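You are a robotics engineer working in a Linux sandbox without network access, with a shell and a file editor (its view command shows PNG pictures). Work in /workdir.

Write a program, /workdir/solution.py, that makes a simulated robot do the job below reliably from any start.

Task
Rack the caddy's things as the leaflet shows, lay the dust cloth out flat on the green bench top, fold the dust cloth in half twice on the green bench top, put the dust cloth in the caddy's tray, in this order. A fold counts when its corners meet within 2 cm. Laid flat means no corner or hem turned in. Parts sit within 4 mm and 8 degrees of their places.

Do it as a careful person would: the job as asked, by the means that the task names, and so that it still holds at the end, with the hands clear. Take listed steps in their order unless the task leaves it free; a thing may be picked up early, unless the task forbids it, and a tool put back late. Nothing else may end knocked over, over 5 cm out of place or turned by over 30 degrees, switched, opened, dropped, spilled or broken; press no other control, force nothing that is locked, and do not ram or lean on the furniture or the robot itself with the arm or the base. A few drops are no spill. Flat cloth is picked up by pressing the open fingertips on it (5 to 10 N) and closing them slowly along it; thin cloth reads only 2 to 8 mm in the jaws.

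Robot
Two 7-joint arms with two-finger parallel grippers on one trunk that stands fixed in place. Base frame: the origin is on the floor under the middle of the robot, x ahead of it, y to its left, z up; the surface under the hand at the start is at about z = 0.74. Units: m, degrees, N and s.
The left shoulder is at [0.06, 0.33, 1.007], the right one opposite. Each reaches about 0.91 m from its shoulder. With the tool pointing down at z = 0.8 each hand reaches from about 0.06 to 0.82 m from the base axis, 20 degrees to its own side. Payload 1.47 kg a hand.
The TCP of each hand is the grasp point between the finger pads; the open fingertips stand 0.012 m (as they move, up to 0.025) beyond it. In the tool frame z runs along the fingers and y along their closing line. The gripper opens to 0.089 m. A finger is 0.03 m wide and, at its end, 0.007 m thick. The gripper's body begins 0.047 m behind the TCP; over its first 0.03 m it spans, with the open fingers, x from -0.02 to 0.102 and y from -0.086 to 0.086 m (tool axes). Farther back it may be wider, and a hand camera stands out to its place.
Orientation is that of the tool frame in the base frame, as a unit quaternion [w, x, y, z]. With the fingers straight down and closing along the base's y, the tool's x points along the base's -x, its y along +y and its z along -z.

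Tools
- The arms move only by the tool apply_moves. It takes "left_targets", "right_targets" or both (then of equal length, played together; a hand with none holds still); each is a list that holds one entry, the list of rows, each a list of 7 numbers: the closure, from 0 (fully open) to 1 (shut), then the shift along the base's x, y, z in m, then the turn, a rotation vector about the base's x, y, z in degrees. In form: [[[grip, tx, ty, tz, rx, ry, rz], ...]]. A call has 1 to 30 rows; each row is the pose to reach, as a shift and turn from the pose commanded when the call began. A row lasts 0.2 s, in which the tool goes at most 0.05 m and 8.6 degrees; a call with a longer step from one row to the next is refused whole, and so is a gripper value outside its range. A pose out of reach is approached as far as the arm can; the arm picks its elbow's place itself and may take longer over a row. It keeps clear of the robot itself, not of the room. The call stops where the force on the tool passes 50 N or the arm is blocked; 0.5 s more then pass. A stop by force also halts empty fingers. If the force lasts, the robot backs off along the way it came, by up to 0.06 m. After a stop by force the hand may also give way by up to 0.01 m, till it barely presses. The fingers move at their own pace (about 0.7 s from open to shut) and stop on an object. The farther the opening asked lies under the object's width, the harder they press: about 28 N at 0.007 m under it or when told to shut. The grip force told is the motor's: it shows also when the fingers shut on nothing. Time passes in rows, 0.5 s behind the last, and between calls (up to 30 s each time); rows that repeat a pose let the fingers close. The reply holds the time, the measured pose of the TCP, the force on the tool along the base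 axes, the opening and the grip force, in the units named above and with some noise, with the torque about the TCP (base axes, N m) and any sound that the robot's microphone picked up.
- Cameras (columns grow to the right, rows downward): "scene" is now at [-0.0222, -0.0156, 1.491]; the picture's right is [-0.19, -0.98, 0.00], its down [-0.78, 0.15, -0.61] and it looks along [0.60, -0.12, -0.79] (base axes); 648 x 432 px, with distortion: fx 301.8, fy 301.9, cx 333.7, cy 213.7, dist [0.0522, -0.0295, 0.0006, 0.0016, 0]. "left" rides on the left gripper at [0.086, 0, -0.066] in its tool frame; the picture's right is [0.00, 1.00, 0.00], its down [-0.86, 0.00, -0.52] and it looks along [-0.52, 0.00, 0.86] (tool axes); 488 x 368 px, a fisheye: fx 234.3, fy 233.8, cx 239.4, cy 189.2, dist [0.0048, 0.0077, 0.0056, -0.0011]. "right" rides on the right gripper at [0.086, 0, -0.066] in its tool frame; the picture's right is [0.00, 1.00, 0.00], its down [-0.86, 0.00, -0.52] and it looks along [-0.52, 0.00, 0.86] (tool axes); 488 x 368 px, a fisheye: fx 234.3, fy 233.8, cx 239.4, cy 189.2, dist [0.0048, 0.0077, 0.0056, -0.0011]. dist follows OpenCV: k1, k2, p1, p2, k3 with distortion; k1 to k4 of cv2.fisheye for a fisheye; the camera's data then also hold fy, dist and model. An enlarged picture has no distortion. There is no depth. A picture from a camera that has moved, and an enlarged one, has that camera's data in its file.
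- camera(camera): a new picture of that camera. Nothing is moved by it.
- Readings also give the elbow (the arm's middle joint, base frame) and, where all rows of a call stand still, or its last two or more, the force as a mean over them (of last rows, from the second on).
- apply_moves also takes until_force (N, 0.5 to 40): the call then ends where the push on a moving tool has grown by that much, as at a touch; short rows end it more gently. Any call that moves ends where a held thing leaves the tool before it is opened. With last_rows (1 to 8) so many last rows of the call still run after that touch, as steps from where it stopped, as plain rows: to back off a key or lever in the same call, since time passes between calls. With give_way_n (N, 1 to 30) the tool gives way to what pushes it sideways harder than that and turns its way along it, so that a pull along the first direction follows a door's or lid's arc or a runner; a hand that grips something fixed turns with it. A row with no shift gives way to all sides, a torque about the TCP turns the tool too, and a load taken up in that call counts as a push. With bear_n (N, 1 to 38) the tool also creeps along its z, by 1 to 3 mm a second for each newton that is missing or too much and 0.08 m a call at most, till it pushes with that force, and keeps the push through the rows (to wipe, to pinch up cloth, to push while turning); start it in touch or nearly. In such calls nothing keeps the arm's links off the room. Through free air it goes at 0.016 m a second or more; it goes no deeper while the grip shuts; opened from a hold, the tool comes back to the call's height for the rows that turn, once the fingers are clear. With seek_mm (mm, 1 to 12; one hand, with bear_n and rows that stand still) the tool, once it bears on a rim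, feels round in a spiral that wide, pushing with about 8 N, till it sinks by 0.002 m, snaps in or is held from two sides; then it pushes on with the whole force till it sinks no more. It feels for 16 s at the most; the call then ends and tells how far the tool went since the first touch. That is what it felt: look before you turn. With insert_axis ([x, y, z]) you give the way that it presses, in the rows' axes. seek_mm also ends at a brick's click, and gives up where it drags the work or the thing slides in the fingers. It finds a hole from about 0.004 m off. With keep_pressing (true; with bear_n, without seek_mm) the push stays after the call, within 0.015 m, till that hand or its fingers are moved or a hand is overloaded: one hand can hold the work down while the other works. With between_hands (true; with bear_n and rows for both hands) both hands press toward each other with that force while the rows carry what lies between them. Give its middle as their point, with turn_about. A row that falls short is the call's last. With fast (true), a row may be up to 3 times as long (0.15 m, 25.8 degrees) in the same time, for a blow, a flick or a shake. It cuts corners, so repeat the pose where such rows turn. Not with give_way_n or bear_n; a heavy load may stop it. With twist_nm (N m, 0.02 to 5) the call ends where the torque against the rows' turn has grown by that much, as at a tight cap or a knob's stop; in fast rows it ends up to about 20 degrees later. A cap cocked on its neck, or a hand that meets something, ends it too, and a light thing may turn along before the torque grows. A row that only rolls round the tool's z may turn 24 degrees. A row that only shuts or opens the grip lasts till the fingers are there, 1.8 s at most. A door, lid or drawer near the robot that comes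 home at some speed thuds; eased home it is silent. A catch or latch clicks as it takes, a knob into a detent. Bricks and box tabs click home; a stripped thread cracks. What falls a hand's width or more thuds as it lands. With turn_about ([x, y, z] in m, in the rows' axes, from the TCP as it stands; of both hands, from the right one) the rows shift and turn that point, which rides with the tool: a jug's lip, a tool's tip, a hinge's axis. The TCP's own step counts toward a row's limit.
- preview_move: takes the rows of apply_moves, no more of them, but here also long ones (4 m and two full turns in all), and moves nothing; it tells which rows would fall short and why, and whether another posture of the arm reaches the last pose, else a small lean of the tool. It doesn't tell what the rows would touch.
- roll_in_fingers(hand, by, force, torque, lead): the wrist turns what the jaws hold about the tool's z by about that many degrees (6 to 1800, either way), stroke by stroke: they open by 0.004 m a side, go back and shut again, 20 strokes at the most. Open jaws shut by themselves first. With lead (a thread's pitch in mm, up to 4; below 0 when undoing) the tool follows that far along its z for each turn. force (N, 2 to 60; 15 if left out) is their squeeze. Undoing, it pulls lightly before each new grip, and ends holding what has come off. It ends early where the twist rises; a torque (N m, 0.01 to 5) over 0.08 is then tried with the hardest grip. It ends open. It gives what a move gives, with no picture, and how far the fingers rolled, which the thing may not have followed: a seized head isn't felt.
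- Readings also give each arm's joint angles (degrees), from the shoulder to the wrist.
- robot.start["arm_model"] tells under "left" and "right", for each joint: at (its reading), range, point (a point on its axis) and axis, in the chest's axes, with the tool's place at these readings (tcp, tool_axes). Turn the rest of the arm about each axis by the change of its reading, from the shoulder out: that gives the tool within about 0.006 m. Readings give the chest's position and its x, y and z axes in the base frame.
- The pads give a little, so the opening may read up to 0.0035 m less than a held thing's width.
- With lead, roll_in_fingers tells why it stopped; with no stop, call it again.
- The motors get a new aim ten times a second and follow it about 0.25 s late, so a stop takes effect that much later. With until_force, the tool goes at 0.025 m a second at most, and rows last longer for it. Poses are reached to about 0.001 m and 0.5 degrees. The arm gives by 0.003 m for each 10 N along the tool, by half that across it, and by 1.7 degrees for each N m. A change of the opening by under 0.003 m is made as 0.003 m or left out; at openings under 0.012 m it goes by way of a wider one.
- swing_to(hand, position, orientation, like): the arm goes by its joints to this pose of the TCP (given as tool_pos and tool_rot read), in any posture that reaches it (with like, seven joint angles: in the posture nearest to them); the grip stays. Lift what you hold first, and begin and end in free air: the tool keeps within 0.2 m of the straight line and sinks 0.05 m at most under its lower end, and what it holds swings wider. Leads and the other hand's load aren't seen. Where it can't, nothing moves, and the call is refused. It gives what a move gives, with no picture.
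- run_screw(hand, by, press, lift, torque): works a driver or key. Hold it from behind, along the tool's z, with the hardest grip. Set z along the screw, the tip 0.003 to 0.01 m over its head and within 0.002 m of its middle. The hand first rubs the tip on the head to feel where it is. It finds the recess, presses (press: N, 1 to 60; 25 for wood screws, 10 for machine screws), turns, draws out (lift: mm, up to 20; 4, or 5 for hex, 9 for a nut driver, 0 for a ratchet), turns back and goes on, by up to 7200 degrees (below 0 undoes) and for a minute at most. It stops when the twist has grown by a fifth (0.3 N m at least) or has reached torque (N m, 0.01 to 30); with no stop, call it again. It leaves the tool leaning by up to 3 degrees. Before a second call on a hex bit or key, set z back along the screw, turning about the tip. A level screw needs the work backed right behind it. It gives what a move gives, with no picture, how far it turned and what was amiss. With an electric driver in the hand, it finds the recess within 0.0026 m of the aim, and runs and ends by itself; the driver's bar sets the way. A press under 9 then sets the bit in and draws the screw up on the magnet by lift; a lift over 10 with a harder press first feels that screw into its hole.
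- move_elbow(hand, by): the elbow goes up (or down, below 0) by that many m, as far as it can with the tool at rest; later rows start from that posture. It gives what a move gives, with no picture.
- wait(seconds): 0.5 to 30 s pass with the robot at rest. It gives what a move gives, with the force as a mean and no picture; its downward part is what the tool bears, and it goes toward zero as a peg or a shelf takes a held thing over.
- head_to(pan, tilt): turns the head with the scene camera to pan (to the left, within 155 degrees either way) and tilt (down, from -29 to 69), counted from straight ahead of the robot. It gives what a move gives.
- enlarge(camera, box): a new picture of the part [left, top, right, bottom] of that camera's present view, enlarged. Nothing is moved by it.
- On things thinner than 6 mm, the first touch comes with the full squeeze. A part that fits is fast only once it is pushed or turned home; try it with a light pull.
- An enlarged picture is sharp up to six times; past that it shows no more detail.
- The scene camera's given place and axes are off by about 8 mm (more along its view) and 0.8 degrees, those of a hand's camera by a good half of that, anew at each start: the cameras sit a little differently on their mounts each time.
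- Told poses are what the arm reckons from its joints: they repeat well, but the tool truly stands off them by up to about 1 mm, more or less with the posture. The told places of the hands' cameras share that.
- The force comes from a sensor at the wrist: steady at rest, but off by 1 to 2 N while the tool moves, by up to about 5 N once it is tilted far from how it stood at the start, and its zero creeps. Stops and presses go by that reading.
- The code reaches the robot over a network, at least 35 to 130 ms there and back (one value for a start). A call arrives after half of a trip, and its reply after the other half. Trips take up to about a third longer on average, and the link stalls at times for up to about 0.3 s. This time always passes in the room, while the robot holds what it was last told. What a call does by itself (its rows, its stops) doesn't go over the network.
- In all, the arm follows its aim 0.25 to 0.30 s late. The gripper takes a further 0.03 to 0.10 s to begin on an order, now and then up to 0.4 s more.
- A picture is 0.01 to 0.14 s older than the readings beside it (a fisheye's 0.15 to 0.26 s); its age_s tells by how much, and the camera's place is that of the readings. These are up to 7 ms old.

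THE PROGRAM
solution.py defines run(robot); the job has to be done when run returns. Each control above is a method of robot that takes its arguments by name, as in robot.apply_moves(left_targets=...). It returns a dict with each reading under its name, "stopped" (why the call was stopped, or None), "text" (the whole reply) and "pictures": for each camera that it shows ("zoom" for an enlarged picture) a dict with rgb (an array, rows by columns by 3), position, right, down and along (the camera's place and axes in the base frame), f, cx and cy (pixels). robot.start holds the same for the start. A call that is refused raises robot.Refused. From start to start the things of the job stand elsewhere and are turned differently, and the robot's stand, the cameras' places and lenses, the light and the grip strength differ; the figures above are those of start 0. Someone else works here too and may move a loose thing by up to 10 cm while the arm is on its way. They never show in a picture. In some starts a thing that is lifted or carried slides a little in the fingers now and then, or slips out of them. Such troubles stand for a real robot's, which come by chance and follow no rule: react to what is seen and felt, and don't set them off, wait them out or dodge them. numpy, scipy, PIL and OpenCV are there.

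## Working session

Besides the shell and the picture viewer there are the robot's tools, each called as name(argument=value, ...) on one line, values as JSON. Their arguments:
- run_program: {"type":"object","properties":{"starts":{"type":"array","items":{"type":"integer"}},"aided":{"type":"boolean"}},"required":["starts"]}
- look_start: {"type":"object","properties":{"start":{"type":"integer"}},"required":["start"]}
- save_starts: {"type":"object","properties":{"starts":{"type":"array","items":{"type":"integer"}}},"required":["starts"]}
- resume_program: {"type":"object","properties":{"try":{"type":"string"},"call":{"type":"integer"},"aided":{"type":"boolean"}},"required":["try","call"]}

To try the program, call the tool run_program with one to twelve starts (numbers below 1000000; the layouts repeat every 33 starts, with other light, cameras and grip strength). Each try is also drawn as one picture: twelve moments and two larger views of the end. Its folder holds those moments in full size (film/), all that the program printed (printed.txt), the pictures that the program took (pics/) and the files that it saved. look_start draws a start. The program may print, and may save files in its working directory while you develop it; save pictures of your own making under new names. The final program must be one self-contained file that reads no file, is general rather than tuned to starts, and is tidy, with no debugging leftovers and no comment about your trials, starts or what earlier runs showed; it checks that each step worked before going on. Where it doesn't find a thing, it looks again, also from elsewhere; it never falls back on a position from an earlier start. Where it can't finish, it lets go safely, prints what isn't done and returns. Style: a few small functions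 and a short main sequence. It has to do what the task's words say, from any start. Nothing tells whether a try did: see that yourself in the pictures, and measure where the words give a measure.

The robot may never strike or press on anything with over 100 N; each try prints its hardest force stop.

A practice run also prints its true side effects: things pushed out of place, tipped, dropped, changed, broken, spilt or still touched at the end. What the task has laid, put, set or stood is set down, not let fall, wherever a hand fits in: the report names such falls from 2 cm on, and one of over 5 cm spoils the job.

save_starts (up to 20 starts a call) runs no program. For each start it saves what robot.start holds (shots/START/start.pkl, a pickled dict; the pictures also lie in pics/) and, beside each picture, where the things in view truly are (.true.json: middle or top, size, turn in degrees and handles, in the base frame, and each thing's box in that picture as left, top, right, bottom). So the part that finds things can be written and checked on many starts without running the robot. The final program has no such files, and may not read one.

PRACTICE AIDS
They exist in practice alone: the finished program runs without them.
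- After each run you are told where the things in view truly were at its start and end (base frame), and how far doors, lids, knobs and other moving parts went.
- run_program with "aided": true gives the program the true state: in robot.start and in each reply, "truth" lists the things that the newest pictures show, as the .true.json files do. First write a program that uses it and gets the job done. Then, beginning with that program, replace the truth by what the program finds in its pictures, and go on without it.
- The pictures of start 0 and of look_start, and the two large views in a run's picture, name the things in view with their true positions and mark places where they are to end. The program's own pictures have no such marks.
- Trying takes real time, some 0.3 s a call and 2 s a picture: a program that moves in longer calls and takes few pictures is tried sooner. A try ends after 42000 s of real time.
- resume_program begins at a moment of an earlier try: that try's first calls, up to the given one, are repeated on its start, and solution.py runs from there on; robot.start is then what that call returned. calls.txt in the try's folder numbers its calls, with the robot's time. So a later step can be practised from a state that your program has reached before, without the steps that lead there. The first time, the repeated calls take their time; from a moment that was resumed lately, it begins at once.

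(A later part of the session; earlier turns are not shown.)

run_program(starts=[1,21,104,127,43,52,138,147,80,90,185,168], aided=true)

```text
start 1: the program ran to its end; ended at 234 s after 118 calls; force stops 0; side effects: none; picture: runs/019_start1/film.png
truly, at the start (base frame, m): blue tester pot middle [0.573, -0.278, 0.774], turned -121.0 degrees; green tester pot middle [0.699, -0.352, 0.774], turned -121.0 degrees; red tester pot middle [0.625, -0.478, 0.774], turned -121.0 degrees; roller sleeve middle [0.562, -0.441, 0.796], turned 149.0 degrees; roller sleeve middle [0.499, -0.403, 0.796], turned 149.0 degrees; yellow edging tape middle [0.634, -0.398, 0.758], turned 149.0 degrees; purple edging tape middle [0.565, -0.357, 0.758], turned 149.0 degrees; sanding sponge middle [0.636, -0.315, 0.783], turned 59.0 degrees; dust cloth middle [0.593, 0.341, 0.757], its own corners [[0.716, 0.437, 0.745], [0.506, 0.453, 0.745], [0.458, 0.255, 0.755], [0.684, 0.23, 0.745]], 42% lying open; green bench top top [0.721, 0.03, 0.74], turned -90.0 degrees; caddy's tray top [0.599, -0.378, 0.746], turned 149.0 degrees; cloth tray middle [0.593, 0.339, 0.748], turned -96.0 degrees; paint caddy middle [0.57, -0.427, 0.775], turned 149.0 degrees
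truly, at the end (base frame, m): blue tester pot middle [0.573, -0.278, 0.774], turned -121.0 degrees; green tester pot middle [0.699, -0.352, 0.774], turned -121.0 degrees; red tester pot middle [0.625, -0.478, 0.774], turned -121.0 degrees; roller sleeve middle [0.562, -0.441, 0.796], turned 149.0 degrees; roller sleeve middle [0.499, -0.403, 0.796], turned 149.0 degrees; yellow edging tape middle [0.634, -0.398, 0.758], turned 149.0 degrees; purple edging tape middle [0.565, -0.357, 0.758], turned 149.0 degrees; sanding sponge middle [0.636, -0.315, 0.783], turned 59.0 degrees; dust cloth middle [0.587, -0.018, 0.747], its own corners [[0.524, -0.102, 0.741], [0.476, -0.083, 0.741], [0.48, -0.083, 0.744], [0.526, -0.084, 0.741]], 29% lying open; green bench top top [0.721, 0.03, 0.74], turned -90.0 degrees; caddy's tray top [0.599, -0.378, 0.746], turned 149.0 degrees; cloth tray middle [0.593, 0.339, 0.748], turned -96.0 degrees

start 21: the program ran to its end; ended at 147 s after 70 calls; force stops 0; side effects: dust cloth on the floor; picture: runs/019_start21/film.png
truly, at the start (base frame, m): blue tester pot middle [0.635, -0.641, 0.774], turned 32.0 degrees; green tester pot middle [0.556, -0.518, 0.774], turned 32.0 degrees; red tester pot middle [0.68, -0.44, 0.774], turned 32.0 degrees; roller sleeve middle [0.719, -0.501, 0.796], turned -58.0 degrees; roller sleeve middle [0.758, -0.563, 0.796], turned -58.0 degrees; yellow edging tape middle [0.636, -0.506, 0.758], turned -58.0 degrees; purple edging tape middle [0.679, -0.574, 0.758], turned -58.0 degrees; sanding sponge middle [0.595, -0.579, 0.783], turned -148.0 degrees; dust cloth middle [0.609, 0.321, 0.757], its own corners [[0.723, 0.427, 0.745], [0.513, 0.425, 0.745], [0.482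, 0.224, 0.755], [0.71, 0.219, 0.745]], 42% lying open; green bench top top [0.771, -0.02, 0.74], turned -90.0 degrees; caddy's tray top [0.657, -0.54, 0.746], turned -58.0 degrees
truly, at the end (base frame, m): blue tester pot middle [0.635, -0.641, 0.774], turned 32.0 degrees; green tester pot middle [0.556, -0.518, 0.774], turned 32.0 degrees; red tester pot middle [0.68, -0.44, 0.774], turned 32.0 degrees; roller sleeve middle [0.719, -0.501, 0.796], turned -58.0 degrees; roller sleeve middle [0.758, -0.563, 0.796], turned -58.0 degrees; yellow edging tape middle [0.636, -0.506, 0.758], turned -58.0 degrees; purple edging tape middle [0.679, -0.574, 0.758], turned -58.0 degrees; sanding sponge middle [0.595, -0.579, 0.783], turned -148.0 degrees; dust cloth middle [0.464, 0.025, 0.013], its own corners [[0.402, 0.106, 0.001], [0.358, 0.031, 0.001], [0.476, -0.178, 0.001], [0.433, 0.054, 0.001]], 31% lying open; green bench top top [0.771, -0.02, 0.74], turned -90.0 degrees; caddy's tray top [0.657, -0.54, 0.746], turned -58.0 degrees; cloth tray middle [0.609, 0.319, 0.748], turned -91.0 degrees; leaflet middle [0.919, -0.005, 0.873], turned -89.0 degrees

start 104: the program ran to its end; ended at 137 s after 68 calls; force stops 0; side effects: none; picture: runs/019_start104/film.png
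truly, at the start (base frame, m): blue tester pot middle [0.785, -0.399, 0.774], turned 158.0 degrees; green tester pot middle [0.731, -0.534, 0.774], turned 158.0 degrees; red tester pot middle [0.595, -0.481, 0.774], turned 158.0 degrees; roller sleeve middle [0.622, -0.413, 0.796], turned 68.0 degrees; roller sleeve middle [0.649, -0.345, 0.796], turned 68.0 degrees; yellow edging tape middle [0.675, -0.477, 0.758], turned 68.0 degrees; purple edging tape middle [0.705, -0.402, 0.758], turned 68.0 degrees; sanding sponge middle [0.758, -0.467, 0.783], turned -22.0 degrees; dust cloth middle [0.604, 0.392, 0.757], its own corners [[0.714, 0.502, 0.745], [0.504, 0.492, 0.745], [0.481, 0.29, 0.755], [0.708, 0.293, 0.745]], 42% lying open; green bench top top [0.671, 0.03, 0.74], turned -90.0 degrees; caddy's tray top [0.69, -0.44, 0.746], turned 68.0 degrees
truly, at the end (base frame, m): blue tester pot middle [0.785, -0.399, 0.774], turned 158.0 degrees; green tester pot middle [0.731, -0.534, 0.774], turned 158.0 degrees; red tester pot middle [0.595, -0.481, 0.774], turned 158.0 degrees; roller sleeve middle [0.622, -0.413, 0.796], turned 68.0 degrees; roller sleeve middle [0.649, -0.345, 0.796], turned 68.0 degrees; yellow edging tape middle [0.675, -0.477, 0.758], turned 68.0 degrees; purple edging tape middle [0.705, -0.402, 0.758], turned 68.0 degrees; sanding sponge middle [0.758, -0.467, 0.783], turned -22.0 degrees; dust cloth middle [0.488, -0.002, 0.742], its own corners [[0.658, -0.098, 0.741], [0.322, -0.078, 0.727], [0.323, -0.077, 0.736], [0.663, -0.069, 0.743]], 51% lying open; green bench top top [0.671, 0.03, 0.74], turned -90.0 degrees; caddy's tray top [0.69, -0.44, 0.746], turned 68.0 degrees; cloth tray middle [0.604, 0.389, 0.748], turned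 -88.0 degrees; leaflet middle [0.811, 0.005, 0.873], turned -89.0 degrees

start 127: the program ran to its end; ended at 311 s after 152 calls; force stops 0; side effects: none; picture: runs/019_start127/film.png
truly, at the start (base frame, m): blue tester pot middle [0.708, -0.55, 0.774], turned 101.0 degrees; green tester pot middle [0.565, -0.579, 0.774], turned 101.0 degrees; red tester pot middle [0.536, -0.435, 0.774], turned 101.0 degrees; roller sleeve middle [0.608, -0.421, 0.796], turned 11.0 degrees; roller sleeve middle [0.68, -0.407, 0.796], turned 11.0 degrees; yellow edging tape middle [0.583, -0.501, 0.758], turned 11.0 degrees; purple edging tape middle [0.662, -0.485, 0.758], turned 11.0 degrees; sanding sponge middle [0.637, -0.564, 0.783], turned -79.0 degrees; dust cloth middle [0.626, 0.422, 0.757], its own corners [[0.735, 0.534, 0.745], [0.525, 0.522, 0.745], [0.504, 0.319, 0.755], [0.732, 0.325, 0.745]], 43% lying open; green bench top top [0.721, 0.08, 0.74], turned -90.0 degrees; caddy's tray top [0.622, -0.493, 0.746], turned 11.0 degrees
truly, at the end (base frame, m): blue tester pot middle [0.708, -0.55, 0.774], turned 101.0 degrees; green tester pot middle [0.565, -0.579, 0.774], turned 101.0 degrees; red tester pot middle [0.536, -0.435, 0.774], turned 101.0 degrees; roller sleeve middle [0.608, -0.421, 0.796], turned 11.0 degrees; roller sleeve middle [0.68, -0.407, 0.796], turned 11.0 degrees; yellow edging tape middle [0.583, -0.501, 0.758], turned 11.0 degrees; purple edging tape middle [0.662, -0.485, 0.758], turned 11.0 degrees; sanding sponge middle [0.637, -0.564, 0.783], turned -79.0 degrees; dust cloth middle [0.587, -0.001, 0.745], its own corners [[0.476, -0.085, 0.741], [0.532, -0.07, 0.741], [0.573, -0.112, 0.741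], [0.458, -0.041, 0.748]], 34% lying open; green bench top top [0.721, 0.08, 0.74], turned -90.0 degrees; caddy's tray top [0.622, -0.493, 0.746], turned 11.0 degrees; cloth tray middle [0.626, 0.42, 0.748], turned -88.0 degrees; leaflet middle [0.871, 0.055, 0.873], turned -93.0 degrees

start 43: the program ran to its end; ended at 226 s after 114 calls; force stops 0; side effects: none; picture: runs/019_start43/film.png
truly, at the start (base frame, m): blue tester pot middle [0.452, -0.516, 0.774], turned -1.0 degrees; green tester pot middle [0.454, -0.37, 0.774], turned -1.0 degrees; red tester pot middle [0.6, -0.372, 0.774], turned -1.0 degrees; roller sleeve middle [0.599, -0.445, 0.796], turned -91.0 degrees; roller sleeve middle [0.598, -0.518, 0.796], turned -91.0 degrees; yellow edging tape middle [0.527, -0.404, 0.758], turned -91.0 degrees; purple edging tape middle [0.526, -0.484, 0.758], turned -91.0 degrees; sanding sponge middle [0.453, -0.443, 0.783], turned 179.0 degrees; dust cloth middle [0.587, 0.28, 0.757], its own corners [[0.711, 0.376, 0.745], [0.501, 0.393, 0.745], [0.452, 0.195, 0.755], [0.678, 0.169, 0.745]], 42% lying open; green bench top top [0.721, -0.02, 0.74], turned -90.0 degrees; caddy's tray top [0.526, -0.444, 0.746], turned -91.0 degrees; cloth tray middle [0.587, 0.278, 0.748], turned -96.0 degrees; leaflet middle [0.862, -0.042, 0.873], turned -93.0 degrees
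truly, at the end (base frame, m): blue tester pot middle [0.452, -0.516, 0.774], turned -1.0 degrees; green tester pot middle [0.454, -0.37, 0.774], turned -1.0 degrees; red tester pot middle [0.6, -0.372, 0.774], turned -1.0 degrees; roller sleeve middle [0.599, -0.445, 0.796], turned -91.0 degrees; roller sleeve middle [0.598, -0.518, 0.796], turned -91.0 degrees; yellow edging tape middle [0.527, -0.404, 0.758], turned -91.0 degrees; purple edging tape middle [0.526, -0.484, 0.758], turned -91.0 degrees; sanding sponge middle [0.453, -0.443, 0.783], turned 179.0 degrees; dust cloth middle [0.584, -0.042, 0.752], its own corners [[0.454, -0.046, 0.741], [0.57, -0.15, 0.741], [0.506, -0.12, 0.741], [0.519, -0.099, 0.741]], 30% lying open; green bench top top [0.721, -0.02, 0.74], turned -90.0 degrees; caddy's tray top [0.526, -0.444, 0.746], turned -91.0 degrees; cloth tray middle [0.587, 0.278, 0.748], turned -96.0 degrees; leaflet middle [0.864, -0.043, 0.873], turned -93.0 degrees

start 52: the program ran to its end; ended at 292 s after 143 calls; force stops 0; side effects: none; picture: runs/019_start52/film.png
truly, at the start (base frame, m): blue tester pot middle [0.523, -0.328, 0.774], turned -118.0 degrees; green tester pot middle [0.652, -0.396, 0.774], turned -118.0 degrees; red tester pot middle [0.584, -0.525, 0.774], turned -118.0 degrees; roller sleeve middle [0.52, -0.491, 0.796], turned 152.0 degrees; roller sleeve middle [0.455, -0.457, 0.796], turned 152.0 degrees; yellow edging tape middle [0.589, -0.445, 0.758], turned 152.0 degrees; purple edging tape middle [0.518, -0.408, 0.758], turned 152.0 degrees; sanding sponge middle [0.588, -0.362, 0.783], turned 62.0 degrees; dust cloth middle [0.611, 0.32, 0.757], its own corners [[0.735, 0.415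, 0.745], [0.525, 0.434, 0.745], [0.475, 0.236, 0.755], [0.701, 0.208, 0.745]], 43% lying open; green bench top top [0.771, -0.02, 0.74], turned -90.0 degrees; caddy's tray top [0.554, -0.427, 0.746], turned 152.0 degrees; paint caddy middle [0.527, -0.477, 0.775], turned 152.0 degrees
truly, at the end (base frame, m): blue tester pot middle [0.523, -0.328, 0.774], turned -118.0 degrees; green tester pot middle [0.652, -0.396, 0.774], turned -118.0 degrees; red tester pot middle [0.584, -0.525, 0.774], turned -118.0 degrees; roller sleeve middle [0.52, -0.491, 0.796], turned 152.0 degrees; roller sleeve middle [0.455, -0.457, 0.796], turned 152.0 degrees; yellow edging tape middle [0.589, -0.445, 0.758], turned 152.0 degrees; purple edging tape middle [0.518, -0.408, 0.758], turned 152.0 degrees; sanding sponge middle [0.588, -0.362, 0.783], turned 62.0 degrees; dust cloth middle [0.648, -0.027, 0.747], its own corners [[0.518, -0.071, 0.741], [0.586, -0.087, 0.743], [0.588, -0.099, 0.741], [0.529, -0.085, 0.741]], 28% lying open; green bench top top [0.771, -0.02, 0.74], turned -90.0 degrees; caddy's tray top [0.554, -0.427, 0.746], turned 152.0 degrees; cloth tray middle [0.611, 0.318, 0.748], turned -96.0 degrees; leaflet middle [0.903, -0.059, 0.873], turned -88.0 degrees

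start 138: the program ran to its end; ended at 220 s after 115 calls; force stops 0; side effects: none; picture: runs/019_start138/film.png
truly, at the start (base frame, m): blue tester pot middle [0.44, -0.435, 0.774], turned -36.0 degrees; green tester pot middle [0.525, -0.317, 0.774], turned -36.0 degrees; red tester pot middle [0.644, -0.402, 0.774], turned -36.0 degrees; roller sleeve middle [0.601, -0.461, 0.796], turned -126.0 degrees; roller sleeve middle [0.559, -0.52, 0.796], turned -126.0 degrees; yellow edging tape middle [0.565, -0.386, 0.758], turned -126.0 degrees; purple edging tape middle [0.518, -0.451, 0.758], turned -126.0 degrees; sanding sponge middle [0.483, -0.376, 0.783], turned 144.0 degrees; dust cloth middle [0.55, 0.362, 0.757], its own corners [[0.678, 0.452, 0.745], [0.469, 0.479, 0.745], [0.412, 0.283, 0.755], [0.636, 0.247, 0.745]], 43% lying open; green bench top top [0.671, -0.02, 0.74], turned -90.0 degrees; caddy's tray top [0.542, -0.419, 0.746], turned -126.0 degrees; leaflet middle [0.83, -0.012, 0.873], turned -91.0 degrees
truly, at the end (base frame, m): blue tester pot middle [0.44, -0.435, 0.774], turned -36.0 degrees; green tester pot middle [0.525, -0.317, 0.774], turned -36.0 degrees; red tester pot middle [0.644, -0.402, 0.774], turned -36.0 degrees; roller sleeve middle [0.601, -0.461, 0.796], turned -126.0 degrees; roller sleeve middle [0.559, -0.52, 0.796], turned -126.0 degrees; yellow edging tape middle [0.565, -0.386, 0.758], turned -126.0 degrees; purple edging tape middle [0.518, -0.451, 0.758], turned -126.0 degrees; sanding sponge middle [0.483, -0.376, 0.783], turned 144.0 degrees; dust cloth middle [0.535, 0.007, 0.746], its own corners [[0.471, -0.049, 0.741], [0.449, -0.04, 0.741], [0.446, -0.09, 0.741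], [0.476, -0.041, 0.741]], 32% lying open; green bench top top [0.671, -0.02, 0.74], turned -90.0 degrees; caddy's tray top [0.542, -0.419, 0.746], turned -126.0 degrees; cloth tray middle [0.55, 0.36, 0.748], turned -98.0 degrees; leaflet middle [0.83, -0.012, 0.873], turned -91.0 degrees

start 147: the program ran to its end; ended at 149 s after 72 calls; force stops 0; side effects: dust cloth is still touched; picture: runs/019_start147/film.png
truly, at the start (base frame, m): blue tester pot middle [0.752, -0.393, 0.774], turned -179.0 degrees; green tester pot middle [0.754, -0.539, 0.774], turned -179.0 degrees; red tester pot middle [0.608, -0.541, 0.774], turned -179.0 degrees; roller sleeve middle [0.607, -0.468, 0.796], turned 91.0 degrees; roller sleeve middle [0.606, -0.395, 0.796], turned 91.0 degrees; yellow edging tape middle [0.681, -0.507, 0.758], turned 91.0 degrees; purple edging tape middle [0.68, -0.427, 0.758], turned 91.0 degrees; sanding sponge middle [0.753, -0.466, 0.783], turned 1.0 degrees; dust cloth middle [0.623, 0.201, 0.757], its own corners [[0.721, 0.323, 0.745], [0.512, 0.29, 0.745], [0.511, 0.086, 0.755], [0.737, 0.114, 0.745]], 43% lying open; green bench top top [0.771, -0.12, 0.74], turned -90.0 degrees; caddy's tray top [0.68, -0.467, 0.746], turned 91.0 degrees; paint caddy middle [0.623, -0.468, 0.775], turned 91.0 degrees; cloth tray middle [0.623, 0.199, 0.748], turned -82.0 degrees
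truly, at the end (base frame, m): blue tester pot middle [0.752, -0.393, 0.774], turned -179.0 degrees; green tester pot middle [0.754, -0.539, 0.774], turned -179.0 degrees; red tester pot middle [0.608, -0.541, 0.774], turned -179.0 degrees; roller sleeve middle [0.607, -0.468, 0.796], turned 91.0 degrees; roller sleeve middle [0.606, -0.395, 0.796], turned 91.0 degrees; yellow edging tape middle [0.681, -0.507, 0.758], turned 91.0 degrees; purple edging tape middle [0.68, -0.427, 0.758], turned 91.0 degrees; sanding sponge middle [0.753, -0.466, 0.783], turned 1.0 degrees; dust cloth middle [0.582, -0.138, 0.77], its own corners [[0.762, -0.088, 0.741], [0.427, -0.077, 0.74], [0.406, -0.171, 0.74], [0.739, -0.196, 0.741]], 32% lying open; green bench top top [0.771, -0.12, 0.74], turned -90.0 degrees; caddy's tray top [0.68, -0.467, 0.746], turned 91.0 degrees; paint caddy middle [0.623, -0.468, 0.775], turned 91.0 degrees; cloth tray middle [0.623, 0.199, 0.748], turned -82.0 degrees

start 80: the program ran to its end; ended at 210 s after 117 calls; force stops 0; side effects: none; picture: runs/019_start80/film.png
truly, at the start (base frame, m): blue tester pot middle [0.634, -0.597, 0.774], turned 94.0 degrees; green tester pot middle [0.488, -0.607, 0.774], turned 94.0 degrees; red tester pot middle [0.478, -0.462, 0.774], turned 94.0 degrees; roller sleeve middle [0.551, -0.457, 0.796], turned 4.0 degrees; roller sleeve middle [0.624, -0.452, 0.796], turned 4.0 degrees; yellow edging tape middle [0.516, -0.532, 0.758], turned 4.0 degrees; purple edging tape middle [0.596, -0.527, 0.758], turned 4.0 degrees; sanding sponge middle [0.561, -0.602, 0.783], turned -86.0 degrees; dust cloth middle [0.44, 0.289, 0.757], its own corners [[0.544, 0.405, 0.745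], [0.335, 0.383, 0.745], [0.323, 0.18, 0.755], [0.55, 0.196, 0.745]], 43% lying open; green bench top top [0.571, 0.03, 0.74], turned -90.0 degrees; caddy's tray top [0.556, -0.53, 0.746], turned 4.0 degrees; leaflet middle [0.72, 0.08, 0.873], turned -94.0 degrees; cloth tray middle [0.441, 0.286, 0.748], turned -85.0 degrees
truly, at the end (base frame, m): blue tester pot middle [0.634, -0.597, 0.774], turned 94.0 degrees; green tester pot middle [0.488, -0.607, 0.774], turned 94.0 degrees; red tester pot middle [0.478, -0.462, 0.774], turned 94.0 degrees; roller sleeve middle [0.551, -0.457, 0.796], turned 4.0 degrees; roller sleeve middle [0.624, -0.452, 0.796], turned 4.0 degrees; yellow edging tape middle [0.516, -0.532, 0.758], turned 4.0 degrees; purple edging tape middle [0.596, -0.527, 0.758], turned 4.0 degrees; sanding sponge middle [0.561, -0.602, 0.783], turned -86.0 degrees; dust cloth middle [0.439, -0.076, 0.759], its own corners [[0.457, -0.121, 0.743], [0.451, -0.005, 0.741], [0.348, -0.082, 0.763], [0.41, -0.106, 0.741]], 18% lying open; green bench top top [0.571, 0.03, 0.74], turned -90.0 degrees; caddy's tray top [0.556, -0.53, 0.746], turned 4.0 degrees; cloth tray middle [0.441, 0.286, 0.748], turned -85.0 degrees; leaflet middle [0.72, 0.08, 0.873], turned -94.0 degrees

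start 90: the program ran to its end; ended at 217 s after 116 calls; force stops 0; side effects: none; picture: runs/019_start90/film.png
truly, at the start (base frame, m): blue tester pot middle [0.62, -0.74, 0.774], turned 59.0 degrees; green tester pot middle [0.495, -0.665, 0.774], turned 59.0 degrees; red tester pot middle [0.57, -0.54, 0.774], turned 59.0 degrees; roller sleeve middle [0.632, -0.577, 0.796], turned -31.0 degrees; roller sleeve middle [0.695, -0.615, 0.796], turned -31.0 degrees; yellow edging tape middle [0.56, -0.619, 0.758], turned -31.0 degrees; purple edging tape middle [0.629, -0.661, 0.758], turned -31.0 degrees; sanding sponge middle [0.557, -0.703, 0.783], turned -121.0 degrees; dust cloth middle [0.733, 0.254, 0.757], its own corners [[0.849, 0.359, 0.745], [0.639, 0.36, 0.745], [0.605, 0.159, 0.755], [0.833, 0.15, 0.745]], 42% lying open; green bench top top [0.771, -0.12, 0.74], turned -90.0 degrees; caddy's tray top [0.595, -0.64, 0.746], turned -31.0 degrees; paint caddy middle [0.624, -0.591, 0.775], turned -31.0 degrees
truly, at the end (base frame, m): blue tester pot middle [0.62, -0.74, 0.774], turned 59.0 degrees; green tester pot middle [0.495, -0.665, 0.774], turned 59.0 degrees; red tester pot middle [0.57, -0.54, 0.774], turned 59.0 degrees; roller sleeve middle [0.632, -0.577, 0.796], turned -31.0 degrees; roller sleeve middle [0.695, -0.615, 0.796], turned -31.0 degrees; yellow edging tape middle [0.56, -0.619, 0.758], turned -31.0 degrees; purple edging tape middle [0.629, -0.661, 0.758], turned -31.0 degrees; sanding sponge middle [0.557, -0.703, 0.783], turned -121.0 degrees; dust cloth middle [0.631, -0.095, 0.75], its own corners [[0.517, -0.152, 0.741], [0.52, -0.131, 0.743], [0.537, -0.166, 0.741], [0.616, -0.177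, 0.741]], 28% lying open; green bench top top [0.771, -0.12, 0.74], turned -90.0 degrees; caddy's tray top [0.595, -0.64, 0.746], turned -31.0 degrees; leaflet middle [0.932, -0.108, 0.873], turned -84.0 degrees

start 185: the program ran to its end; ended at 230 s after 117 calls; force stops 0; side effects: none; picture: runs/019_start185/film.png
truly, at the start (base frame, m): blue tester pot middle [0.787, -0.318, 0.774], turned 178.0 degrees; green tester pot middle [0.781, -0.463, 0.774], turned 178.0 degrees; red tester pot middle [0.636, -0.458, 0.774], turned 178.0 degrees; roller sleeve middle [0.638, -0.385, 0.796], turned 88.0 degrees; roller sleeve middle [0.641, -0.312, 0.796], turned 88.0 degrees; yellow edging tape middle [0.71, -0.428, 0.758], turned 88.0 degrees; purple edging tape middle [0.713, -0.348, 0.758], turned 88.0 degrees; sanding sponge middle [0.784, -0.39, 0.783], turned -2.0 degrees; dust cloth middle [0.533, 0.374, 0.757], its own corners [[0.66, 0.465, 0.745], [0.451, 0.49, 0.745], [0.394, 0.294, 0.755], [0.619, 0.26, 0.745]], 43% lying open; green bench top top [0.671, 0.03, 0.74], turned -90.0 degrees; caddy's tray top [0.711, -0.388, 0.746], turned 88.0 degrees; cloth tray middle [0.533, 0.372, 0.748], turned -98.0 degrees; leaflet middle [0.797, 0.143, 0.873], turned -91.0 degrees
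truly, at the end (base frame, m): blue tester pot middle [0.787, -0.318, 0.774], turned 178.0 degrees; green tester pot middle [0.781, -0.463, 0.774], turned 178.0 degrees; red tester pot middle [0.636, -0.458, 0.774], turned 178.0 degrees; roller sleeve middle [0.638, -0.385, 0.796], turned 88.0 degrees; roller sleeve middle [0.641, -0.312, 0.796], turned 88.0 degrees; yellow edging tape middle [0.71, -0.428, 0.758], turned 88.0 degrees; purple edging tape middle [0.713, -0.348, 0.758], turned 88.0 degrees; sanding sponge middle [0.784, -0.39, 0.783], turned -2.0 degrees; dust cloth middle [0.55, 0.011, 0.75], its own corners [[0.471, -0.078, 0.742], [0.578, 0.074, 0.746], [0.441, -0.073, 0.741], [0.473, -0.062, 0.741]], 28% lying open; green bench top top [0.671, 0.03, 0.74], turned -90.0 degrees; caddy's tray top [0.711, -0.388, 0.746], turned 88.0 degrees; cloth tray middle [0.533, 0.372, 0.748], turned -98.0 degrees; leaflet middle [0.806, 0.143, 0.873], turned -90.0 degrees

start 168: the program ran to its end; ended at 243 s after 127 calls; force stops 0; side effects: none; picture: runs/019_start168/film.png
truly, at the start (base frame, m): blue tester pot middle [0.771, -0.338, 0.774], turned 156.0 degrees; green tester pot middle [0.711, -0.471, 0.774], turned 156.0 degrees; red tester pot middle [0.578, -0.412, 0.774], turned 156.0 degrees; roller sleeve middle [0.608, -0.345, 0.796], turned 66.0 degrees; roller sleeve middle [0.637, -0.279, 0.796], turned 66.0 degrees; yellow edging tape middle [0.658, -0.412, 0.758], turned 66.0 degrees; purple edging tape middle [0.691, -0.338, 0.758], turned 66.0 degrees; sanding sponge middle [0.741, -0.404, 0.783], turned -24.0 degrees; dust cloth middle [0.586, 0.356, 0.757], its own corners [[0.717, 0.442, 0.745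], [0.509, 0.475, 0.745], [0.445, 0.281, 0.755], [0.668, 0.238, 0.745]], 43% lying open; green bench top top [0.721, 0.08, 0.74], turned -90.0 degrees; caddy's tray top [0.674, -0.375, 0.746], turned 66.0 degrees; cloth tray middle [0.586, 0.354, 0.748], turned -100.0 degrees
truly, at the end (base frame, m): blue tester pot middle [0.769, -0.355, 0.774], turned 157.0 degrees; green tester pot middle [0.712, -0.491, 0.774], turned 158.0 degrees; red tester pot middle [0.577, -0.433, 0.774], turned 157.0 degrees; roller sleeve middle [0.606, -0.367, 0.796], turned 67.0 degrees; roller sleeve middle [0.634, -0.299, 0.796], turned 67.0 degrees; yellow edging tape middle [0.657, -0.432, 0.758], turned 67.0 degrees; purple edging tape middle [0.688, -0.357, 0.758], turned 67.0 degrees; sanding sponge middle [0.74, -0.424, 0.783], turned -22.0 degrees; dust cloth middle [0.536, -0.01, 0.755], its own corners [[0.511, -0.056, 0.741], [0.476, -0.024, 0.762], [0.447, -0.041, 0.741], [0.459, -0.064, 0.741]], 21% lying open; green bench top top [0.721, 0.08, 0.74], turned -90.0 degrees; caddy's tray top [0.673, -0.396, 0.746], turned 67.0 degrees; cloth tray middle [0.586, 0.354, 0.748], turned -100.0 degrees
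```

```bash
cd /workdir; cat dev/logs.sh; ls runs | tail -15; cat dev/src/f_cloth.py
```

```text
#!/bin/bash
# usage: logs.sh RUNPREFIX pattern
for d in /workdir/runs/$1_start*; do echo "== $d"; grep -E "${2:-.}" $d/log.txt | sed 's/, /,/g; s/ {}//; s/0\.\([0-9]\)/.\1/g' | cut -c1-${3:-200}; done
018_start161
018_start162
018_start163
019_start1
019_start104
019_start127
019_start138
019_start147
019_start168
019_start185
019_start21
019_start43
019_start52
019_start80
019_start90


# -------------------------------------------------------- handling the cloth

HEM_GRIP = 0.026  # how much of a hem the fingers take when it juts over the bench's edge
ELBOW_OUT = [-25, 35, 70, 150, -125, 60]  # joints from which a hand can lean far over near the robot
VIEW_BOX = [60, 40, 420, 280]


class Zone(NamedTuple):
    """The free part of the bench: its near edge and its middle."""
    edge: float
    y: float


def finger_end(width):
    """How far the fingers stand beyond the TCP at this opening."""
    return np.interp(width, [0, 0.035, 0.05, 0.07, OPEN], [TIP, TIP, 0.0228, 0.0184, 0.012])


def with_width(pose, width, still):
    """The pose at another opening, with the finger on the side still staying where it is."""
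    _, closing, fingers = pose.rotation.as_matrix().T
    shift = (closing * np.sign(closing[:2] @ still) * (pose.width - width) / 2
             + fingers * (finger_end(pose.width) - finger_end(width)))
    return pose.moved(shift[:2], shift[2]).but(width=width)


def poses(rig, hands=SIDE):
    return {hand: rig.pose(hand) for hand in hands}


def check_cloth_held(rig, hands):
    if any(rig.gap(hand) < 0.0006 for hand in hands):
        raise Failed("the cloth is not in the fingers")


def withdraw(rig):
    """Takes both hands up and apart."""
    rig.move({hand: in_reach(hand, pose.moved(0.03 * SIDE[hand] * LEFT).but(z=max(pose.z, 0.87))) for hand, pose in poses(rig).items()})
    rig.swing("left", Pose(0.4, 0.45, 1.0, 0))
    rig.swing("right", Pose(0.45, -0.2, 1.02, 0))
    rig.move({hand: pose.but(width=OPEN) for hand, pose in poses(rig).items()})


def look_down(rig, xy, yaw=0.0):
    pose = Pose(*xy - 0.045 * unit(yaw), 1.045, yaw, *12 * unit(yaw))
    too_far = distance(pose.xy, SHOULDER["right"][:2]) - 0.82
    rig.move({"right": in_reach("right", pose.moved(-max(too_far, 0) * unit(yaw)), unit(yaw))}, rest=1)
    return rig.view("right", VIEW_BOX)


def see_cloth(rig, zone, z=BENCH_Z + 0.002):
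    withdraw(rig)
    middle = np.array([zone.edge + CLOTH / 2, zone.y])
    outline = Outline(look_down(rig, middle), middle, z)
    rig.seen(outline, zone)
    return outline


def pressing(hand, xy, z, yaw, width, lean=0):
    """A pose with both fingertips on the plane z, leaning only in the plane between the fingers."""
    way = unit(wrap(yaw, bearing(hand, xy), 180))
    pose = in_reach(hand, Pose(*xy, z, yaw, *lean * way, width), way, headroom=0.06)
    return pose.moved(up=0.015 * np.sin(np.radians(np.hypot(pose.lean_x, pose.lean_y))))


def touch_down(rig, holds, gap):
    rig.move({hand: [in_reach(hand, hold.but(z=0.88)), hold.moved(up=0.04), hold.moved(up=gap)] for hand, hold in holds.items()})
    for hand, hold in holds.items():
        if not rig.move({hand: hold.moved(up=-0.012)}, step=0.005, until_force=3):
            raise Failed("the fingers felt nothing under them")


def pinch(rig, holds, gap=0.012):
    """Pinches the cloth up with these hands, wider and harder with one that missed it."""
    for force in (8, 10, 12):
        touch_down(rig, holds, gap)
        rig.move(poses(rig, holds), rest=3, bear_n=force)
        rig.move({hand: [pose.but(width=pose.width / 2), pose.but(width=0)] for hand, pose in poses(rig, holds).items()},
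                 rest=1, bear_n=force)
        rig.move({hand: pose.moved(up=0.03) for hand, pose in poses(rig, holds).items()}, step=0.015)
        rig.log('pinched', holds)
        holds = {hand: hold.but(width=hold.width + 0.008) for hand, hold in holds.items() if rig.gap(hand) < 0.0006}
        if not holds:
            return
    raise Failed("the cloth could not be pinched up")


def corner_holds(outline, end, z):
    """Pinches at the two corners of the outline's near or far hem."""
    corners = {hand: outline.corner(end, side) for hand, side in SIDE.items()}
    along, inward = unit(outline.yaw + 90), -end * unit(outline.yaw)
    if end == NEAR:
        return {hand: pressing(hand, corners[hand] + 0.029 * inward - side * inset * along, z, outline.yaw + 90, 0.045, lean)
                for (hand, side), inset, lean in zip(SIDE.items(), (0.014, 0.02), (0, 30))}
    return {hand: pressing(hand, corners[hand] + 0.014 * inward - side * 0.032 * along, z, outline.yaw, 0.05, 24)
            for hand, side in SIDE.items()}


def hang_and_lay(rig, zone):
    """Hangs the cloth taut from its held corners and lays it toward the robot.

    The hands open beyond the bench's edge, where the pinched hem can spring out.
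    """
    start = poses(rig)
    span = start["left"].xy - start["right"].xy
    middle, half, askew = start["right"].xy + span / 2, distance(span, 0) / 2 - 0.004, wrap(heading(span) - 90)

    def pair(xy, z, half, askew=0.0):
        return {hand: in_reach(hand, Pose(*xy + SIDE[hand] * half * unit(90 + askew), z, 90 * round(pose.yaw / 90) + askew, width=0))
                for hand, pose in start.items()}

    def follow(pairs, **options):
        rig.move({hand: [pair[hand] for pair in pairs] for hand in SIDE}, **options)

    free = np.array([0.52, zone.y])
    rig.move({hand: in_reach(hand, pose.but(z=0.93)) for hand, pose in start.items()}, step=0.035)
    follow([pair(0.7 * middle + 0.3 * free, 1.09, half, 0.6 * askew), pair(free, 1.1, half)], step=0.04)
    check_cloth_held(rig, SIDE)
    follow([pair(free, 1.1, CLOTH / 2)], step=0.005, until_force=2)
    half = distance(rig.pose("left").xy, rig.pose("right").xy) / 2 - 0.003
    rig.log(f'taut {half:.3f}', SIDE)
    way = [pair((zone.edge + x, zone.y) * np.ones(2), z, half) for x, z in ((0.3, 1.06), (0.25, 1.005), (0.02, 0.775), (-0.03, 0.75))]
    follow(way[:1], step=0.035, rest=1)
    follow(way[1:], step=0.025)
    check_cloth_held(rig, SIDE)
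    rig.move({hand: pose.but(width=0.05) for hand, pose in poses(rig).items()}, rest=1)
    rig.move({hand: pose.moved(-0.01 * AWAY, 0.06) for hand, pose in poses(rig).items()}, step=0.02)


def draw_in(rig, zone, outline):
    """Draws the spread cloth wholly onto the bench with a fingertip on each far corner."""
    ends = {hand: np.array([zone.edge + CLOTH - 0.017, zone.y + side * (CLOTH / 2 - 0.025)]) for hand, side in SIDE.items()}
    starts = {hand: outline.corner(FAR, side) - turned((0.02, side * 0.025), outline.yaw) for hand, side in SIDE.items()}
    holds = {hand: pressing(hand, ends[hand], BENCH_Z + 0.002, 0, 0).moved(starts[hand] - ends[hand]) for hand in SIDE}
    touch_down(rig, holds, 0.012)
    rig.move({hand: pose.moved(ends[hand] - starts[hand]) for hand, pose in poses(rig).items()}, step=0.008, bear_n=3)
    rig.log('drawn', SIDE)


def spread_cloth(rig, zone, holds):
    """Lays the cloth out flat; gives its outline."""
    pinch(rig, holds, gap=0.03)
    for _ in range(2):
        hang_and_lay(rig, zone)
        draw_in(rig, zone, see_cloth(rig, zone))
        outline = see_cloth(rig, zone)
        if outline.dent() < 0.025 or _:
            return outline
        pinch(rig, corner_holds(outline, FAR, BENCH_Z + 0.002))
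    raise Failed("the cloth would not lie flat")


def fold_once(rig, zone, outline):
    """Lifts the cloth by its middle line and lays it to the left, its near end jutting over the edge."""
    width, hang, drag = 0.05, CLOTH / 2 - 0.025, 0.04
    far = pressing("right", outline.point(outline.size[0] / 2 - 0.02, 0), BENCH_Z + 0.002, outline.yaw, width)
    near = pressing("left", outline.point(0.018 - outline.size[0] / 2, 0), BENCH_Z + 0.002, outline.yaw, width, min(far.lean_x, 16))
    pinch(rig, {"left": near, "right": far})
    start = poses(rig)
    span = distance(start["left"].xy, start["right"].xy)
    end = np.array([zone.edge - HEM_GRIP + 0.018, min(zone.y + CLOTH / 4, 0) + CLOTH / 4 - width / 2])
    way = ((-hang - drag, hang + 0.015), (-hang, hang - 0.02), (-0.03, 0.035), (0, 0.012))
    rig.move({hand: in_reach(hand, pose.but(z=BENCH_Z + hang + 0.025)) for hand, pose in start.items()}, step=0.02)
    rig.move({hand: [in_reach(hand, Pose(*end + (span * (hand == "right"), y), BENCH_Z + z, 0, pose.lean_x, 0, 0)) for y, z in way]
              for hand, pose in start.items()}, step=0.02)
    check_cloth_held(rig, SIDE)


def free_crease(rig, hands):
    rig.move({hand: pose.but(width=0.024) for hand, pose in poses(rig, hands).items()}, rest=1)
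    rig.move({hand: [in_reach(hand, pose.moved(y * LEFT, z)) for y, z in ((0, 0.008), (0.03, 0.012), (0.03, 0.05))]
              for hand, pose in poses(rig, hands).items()}, step=0.012)


def grip_hem(rig, holds):
    """Comes up under the hem that juts over the edge and shuts on its faces, ending in these poses."""
    wide = {hand: with_width(hold, 0.085, -AWAY) for hand, hold in holds.items()}
    for hand, pose in wide.items():
        rig.swing(hand, pose.moved((-0.02, 0.03 * SIDE[hand]), 0.1), [*ELBOW_OUT, -30 - SIDE[hand] * pose.yaw])
        note('joints', rig.readings[hand + '_joint angles'])

    def follow(way, **options):
        rig.move({hand: [pose.moved(x * AWAY, z) for x, z in way] for hand, pose in wide.items()}, **options)

    follow([(-0.03, 0.07), (-0.03, -0.02), (-0.018, -0.042), (-0.002, -0.042)], step=0.02)
    rig.log('under', holds); rig.view("right")
    follow([(-0.002, -0.032), (-0.008, -0.022), (-0.011, -0.011), (-0.008, -0.002), (0, 0)], step=0.005)
    rig.view("right")
    rig.move({hand: [with_width(hold, width, -AWAY) for width in np.linspace(0.075, 0, 7)] for hand, hold in holds.items()}, rest=2)
    rig.log('hem', holds); rig.view("right")
    check_cloth_held(rig, holds)


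def free_hem(rig, hands, back):
    """Opens the upper fingers and draws the lower ones out from under the hem."""
    opened = {hand: with_width(pose, 0.03, back) for hand, pose in poses(rig, hands).items()}
    rig.move(opened, rest=1)
    rig.move({hand: [pose.moved(0.015 * back), pose.moved(0.03 * back, 0.02), pose.moved(0.035 * back, 0.06)]
              for hand, pose in opened.items()}, step=0.01)


def fold_again(rig, zone):
    """Takes the strip by its near end, draws it up over the edge, and folds that end back onto the other."""
    crease = rig.pose("left")
    hem, depth = crease.y + 0.025 - CLOTH / 2, HEM_GRIP - 0.004
    spots = [{"left": (0.145, 90, -7), "right": (0.025, -90, 7)}, {"right": (0.028, 90, 0)}, {"right": (0.07, 90, 0)}][VARIANT]
    if VARIANT == 1:
        free_crease(rig, ["right"])
        rig.move({"left": crease.but(lean_x=0), "right": in_reach("right", rig.pose("right").moved(-0.12 * LEFT, 0.08))})
        rig.peek((zone.edge + 0.12, hem + 0.08), 0.16)
    else:
        free_crease(rig, SIDE)
        see_cloth(rig, zone, 0.745)
    note('FOLD1 hem', hem)

    def pair(x, z, lean):
        held = {hand: Pose(zone.edge + x, hem + y, BENCH_Z + z, yaw, lean, splay, 0) for hand, (y, yaw, splay) in spots.items()}
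        if VARIANT == 1:
            held["left"] = in_reach("left", crease.but(x=crease.x + x + 0.004, z=BENCH_Z + z + 0.005, lean_x=0))
        return held

    def follow(way, **options):
        rig.move({hand: [pair(*key)[hand] for key in way] for hand in pair(*way[0])}, **options)

    grip_hem(rig, {hand: pair(-0.004, 0.002, 50)[hand] for hand in spots})
    reach, lean = CLOTH - depth, (60, 50, 40)[VARIANT]
    follow([(0, 0.05, 52), (0.03, 0.2, lean), (0.03, reach + 0.01, lean), (-0.025, reach + 0.02, lean)], step=0.03)
    follow([(-0.025, reach - 0.07, lean)], step=0.02, rest=1)
    rig.peek((zone.edge - 0.03, hem + 0.085), 0.16, 0.85)
    follow([(0.14, 0.13, lean), (reach - 0.04, 0.11, lean)], step=0.02)
    note('joints', rig.readings['left_joint angles'], rig.readings['right_joint angles'])
    check_cloth_held(rig, spots)
    rig.peek((zone.edge + 0.12, hem + 0.085), 0.16)
    follow([(0.175, 0.125, lean), (0.09, 0.08, 48), (0.006 + depth, 0.014, 38)], step=0.02)
    rig.log('folded', SIDE)
    rig.peek((zone.edge + 0.08, hem + 0.085), 0.12)
    free_hem(rig, spots, -AWAY)
    if VARIANT == 1:
        free_crease(rig, ["left"])


def push_to_edge(rig, zone, packet):
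    """Pushes the folded cloth by its crease till its near side juts over the edge."""
    start = in_reach("right", Pose(*packet.point(packet.size[0] / 2 + 0.03, 0), BENCH_Z + 0.003, 0, width=0), AWAY, 0.06)
    start = start.moved(up=0.015 * np.sin(np.radians(start.lean_x)) + finger_end(OPEN) - TIP).but(width=OPEN)
    end = start.but(x=zone.edge - HEM_GRIP - 0.004 + packet.size[0] + 0.015)
    rig.move({"right": [start.moved(up=0.06), start]})
    rig.move({"right": [end, end.moved(0.01 * AWAY), end.moved(0.01 * AWAY, 0.04)]}, step=0.008)


def lift_packet(rig, zone, packet):
    """Takes the folded cloth by its four hems; gives the hold's place along them."""
    y = packet.point(-packet.size[0] / 2, INSET - packet.size[1] / 2)[1]
    hold = Pose(zone.edge - 0.004, y, BENCH_Z + 0.002, 90, 50, 0, 0)
    grip_hem(rig, {"right": hold})
    rig.move({"right": [hold.moved(0.01 * AWAY, 0.06), hold.moved(0.1 * AWAY, 0.2).but(lean_x=30)]}, step=0.02)
    rig.peek((zone.edge + 0.1, y), 0.14, 0.85)
    check_cloth_held(rig, ["right"])


def lay_packet(rig, centre, yaw, floor):
    """Lays the hanging packet round this centre, its crease toward yaw."""
    def pose(x, z, lean):
        return Pose(*placed((x, INSET - CLOTH / 4), np.r_[centre, yaw]), floor + z, yaw + 90, *lean * unit(yaw), 0)

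    rig.move({"right": [in_reach("right", pose(0.09, z, 20)) for z in (0.25, 0.17)]}, step=0.025, rest=1)
    way = ((0.08, 0.15, 20), (0.05, 0.13, 22), (-0.005, 0.085, 26), (-0.04, 0.04, 30), (HEM_GRIP - CLOTH / 4, 0.012, 35))
    rig.move({"right": [in_reach("right", pose(*key)) for key in way]}, step=0.015)
    rig.peek(centre, 0.13)
    free_hem(rig, ["right"], -unit(yaw))
```

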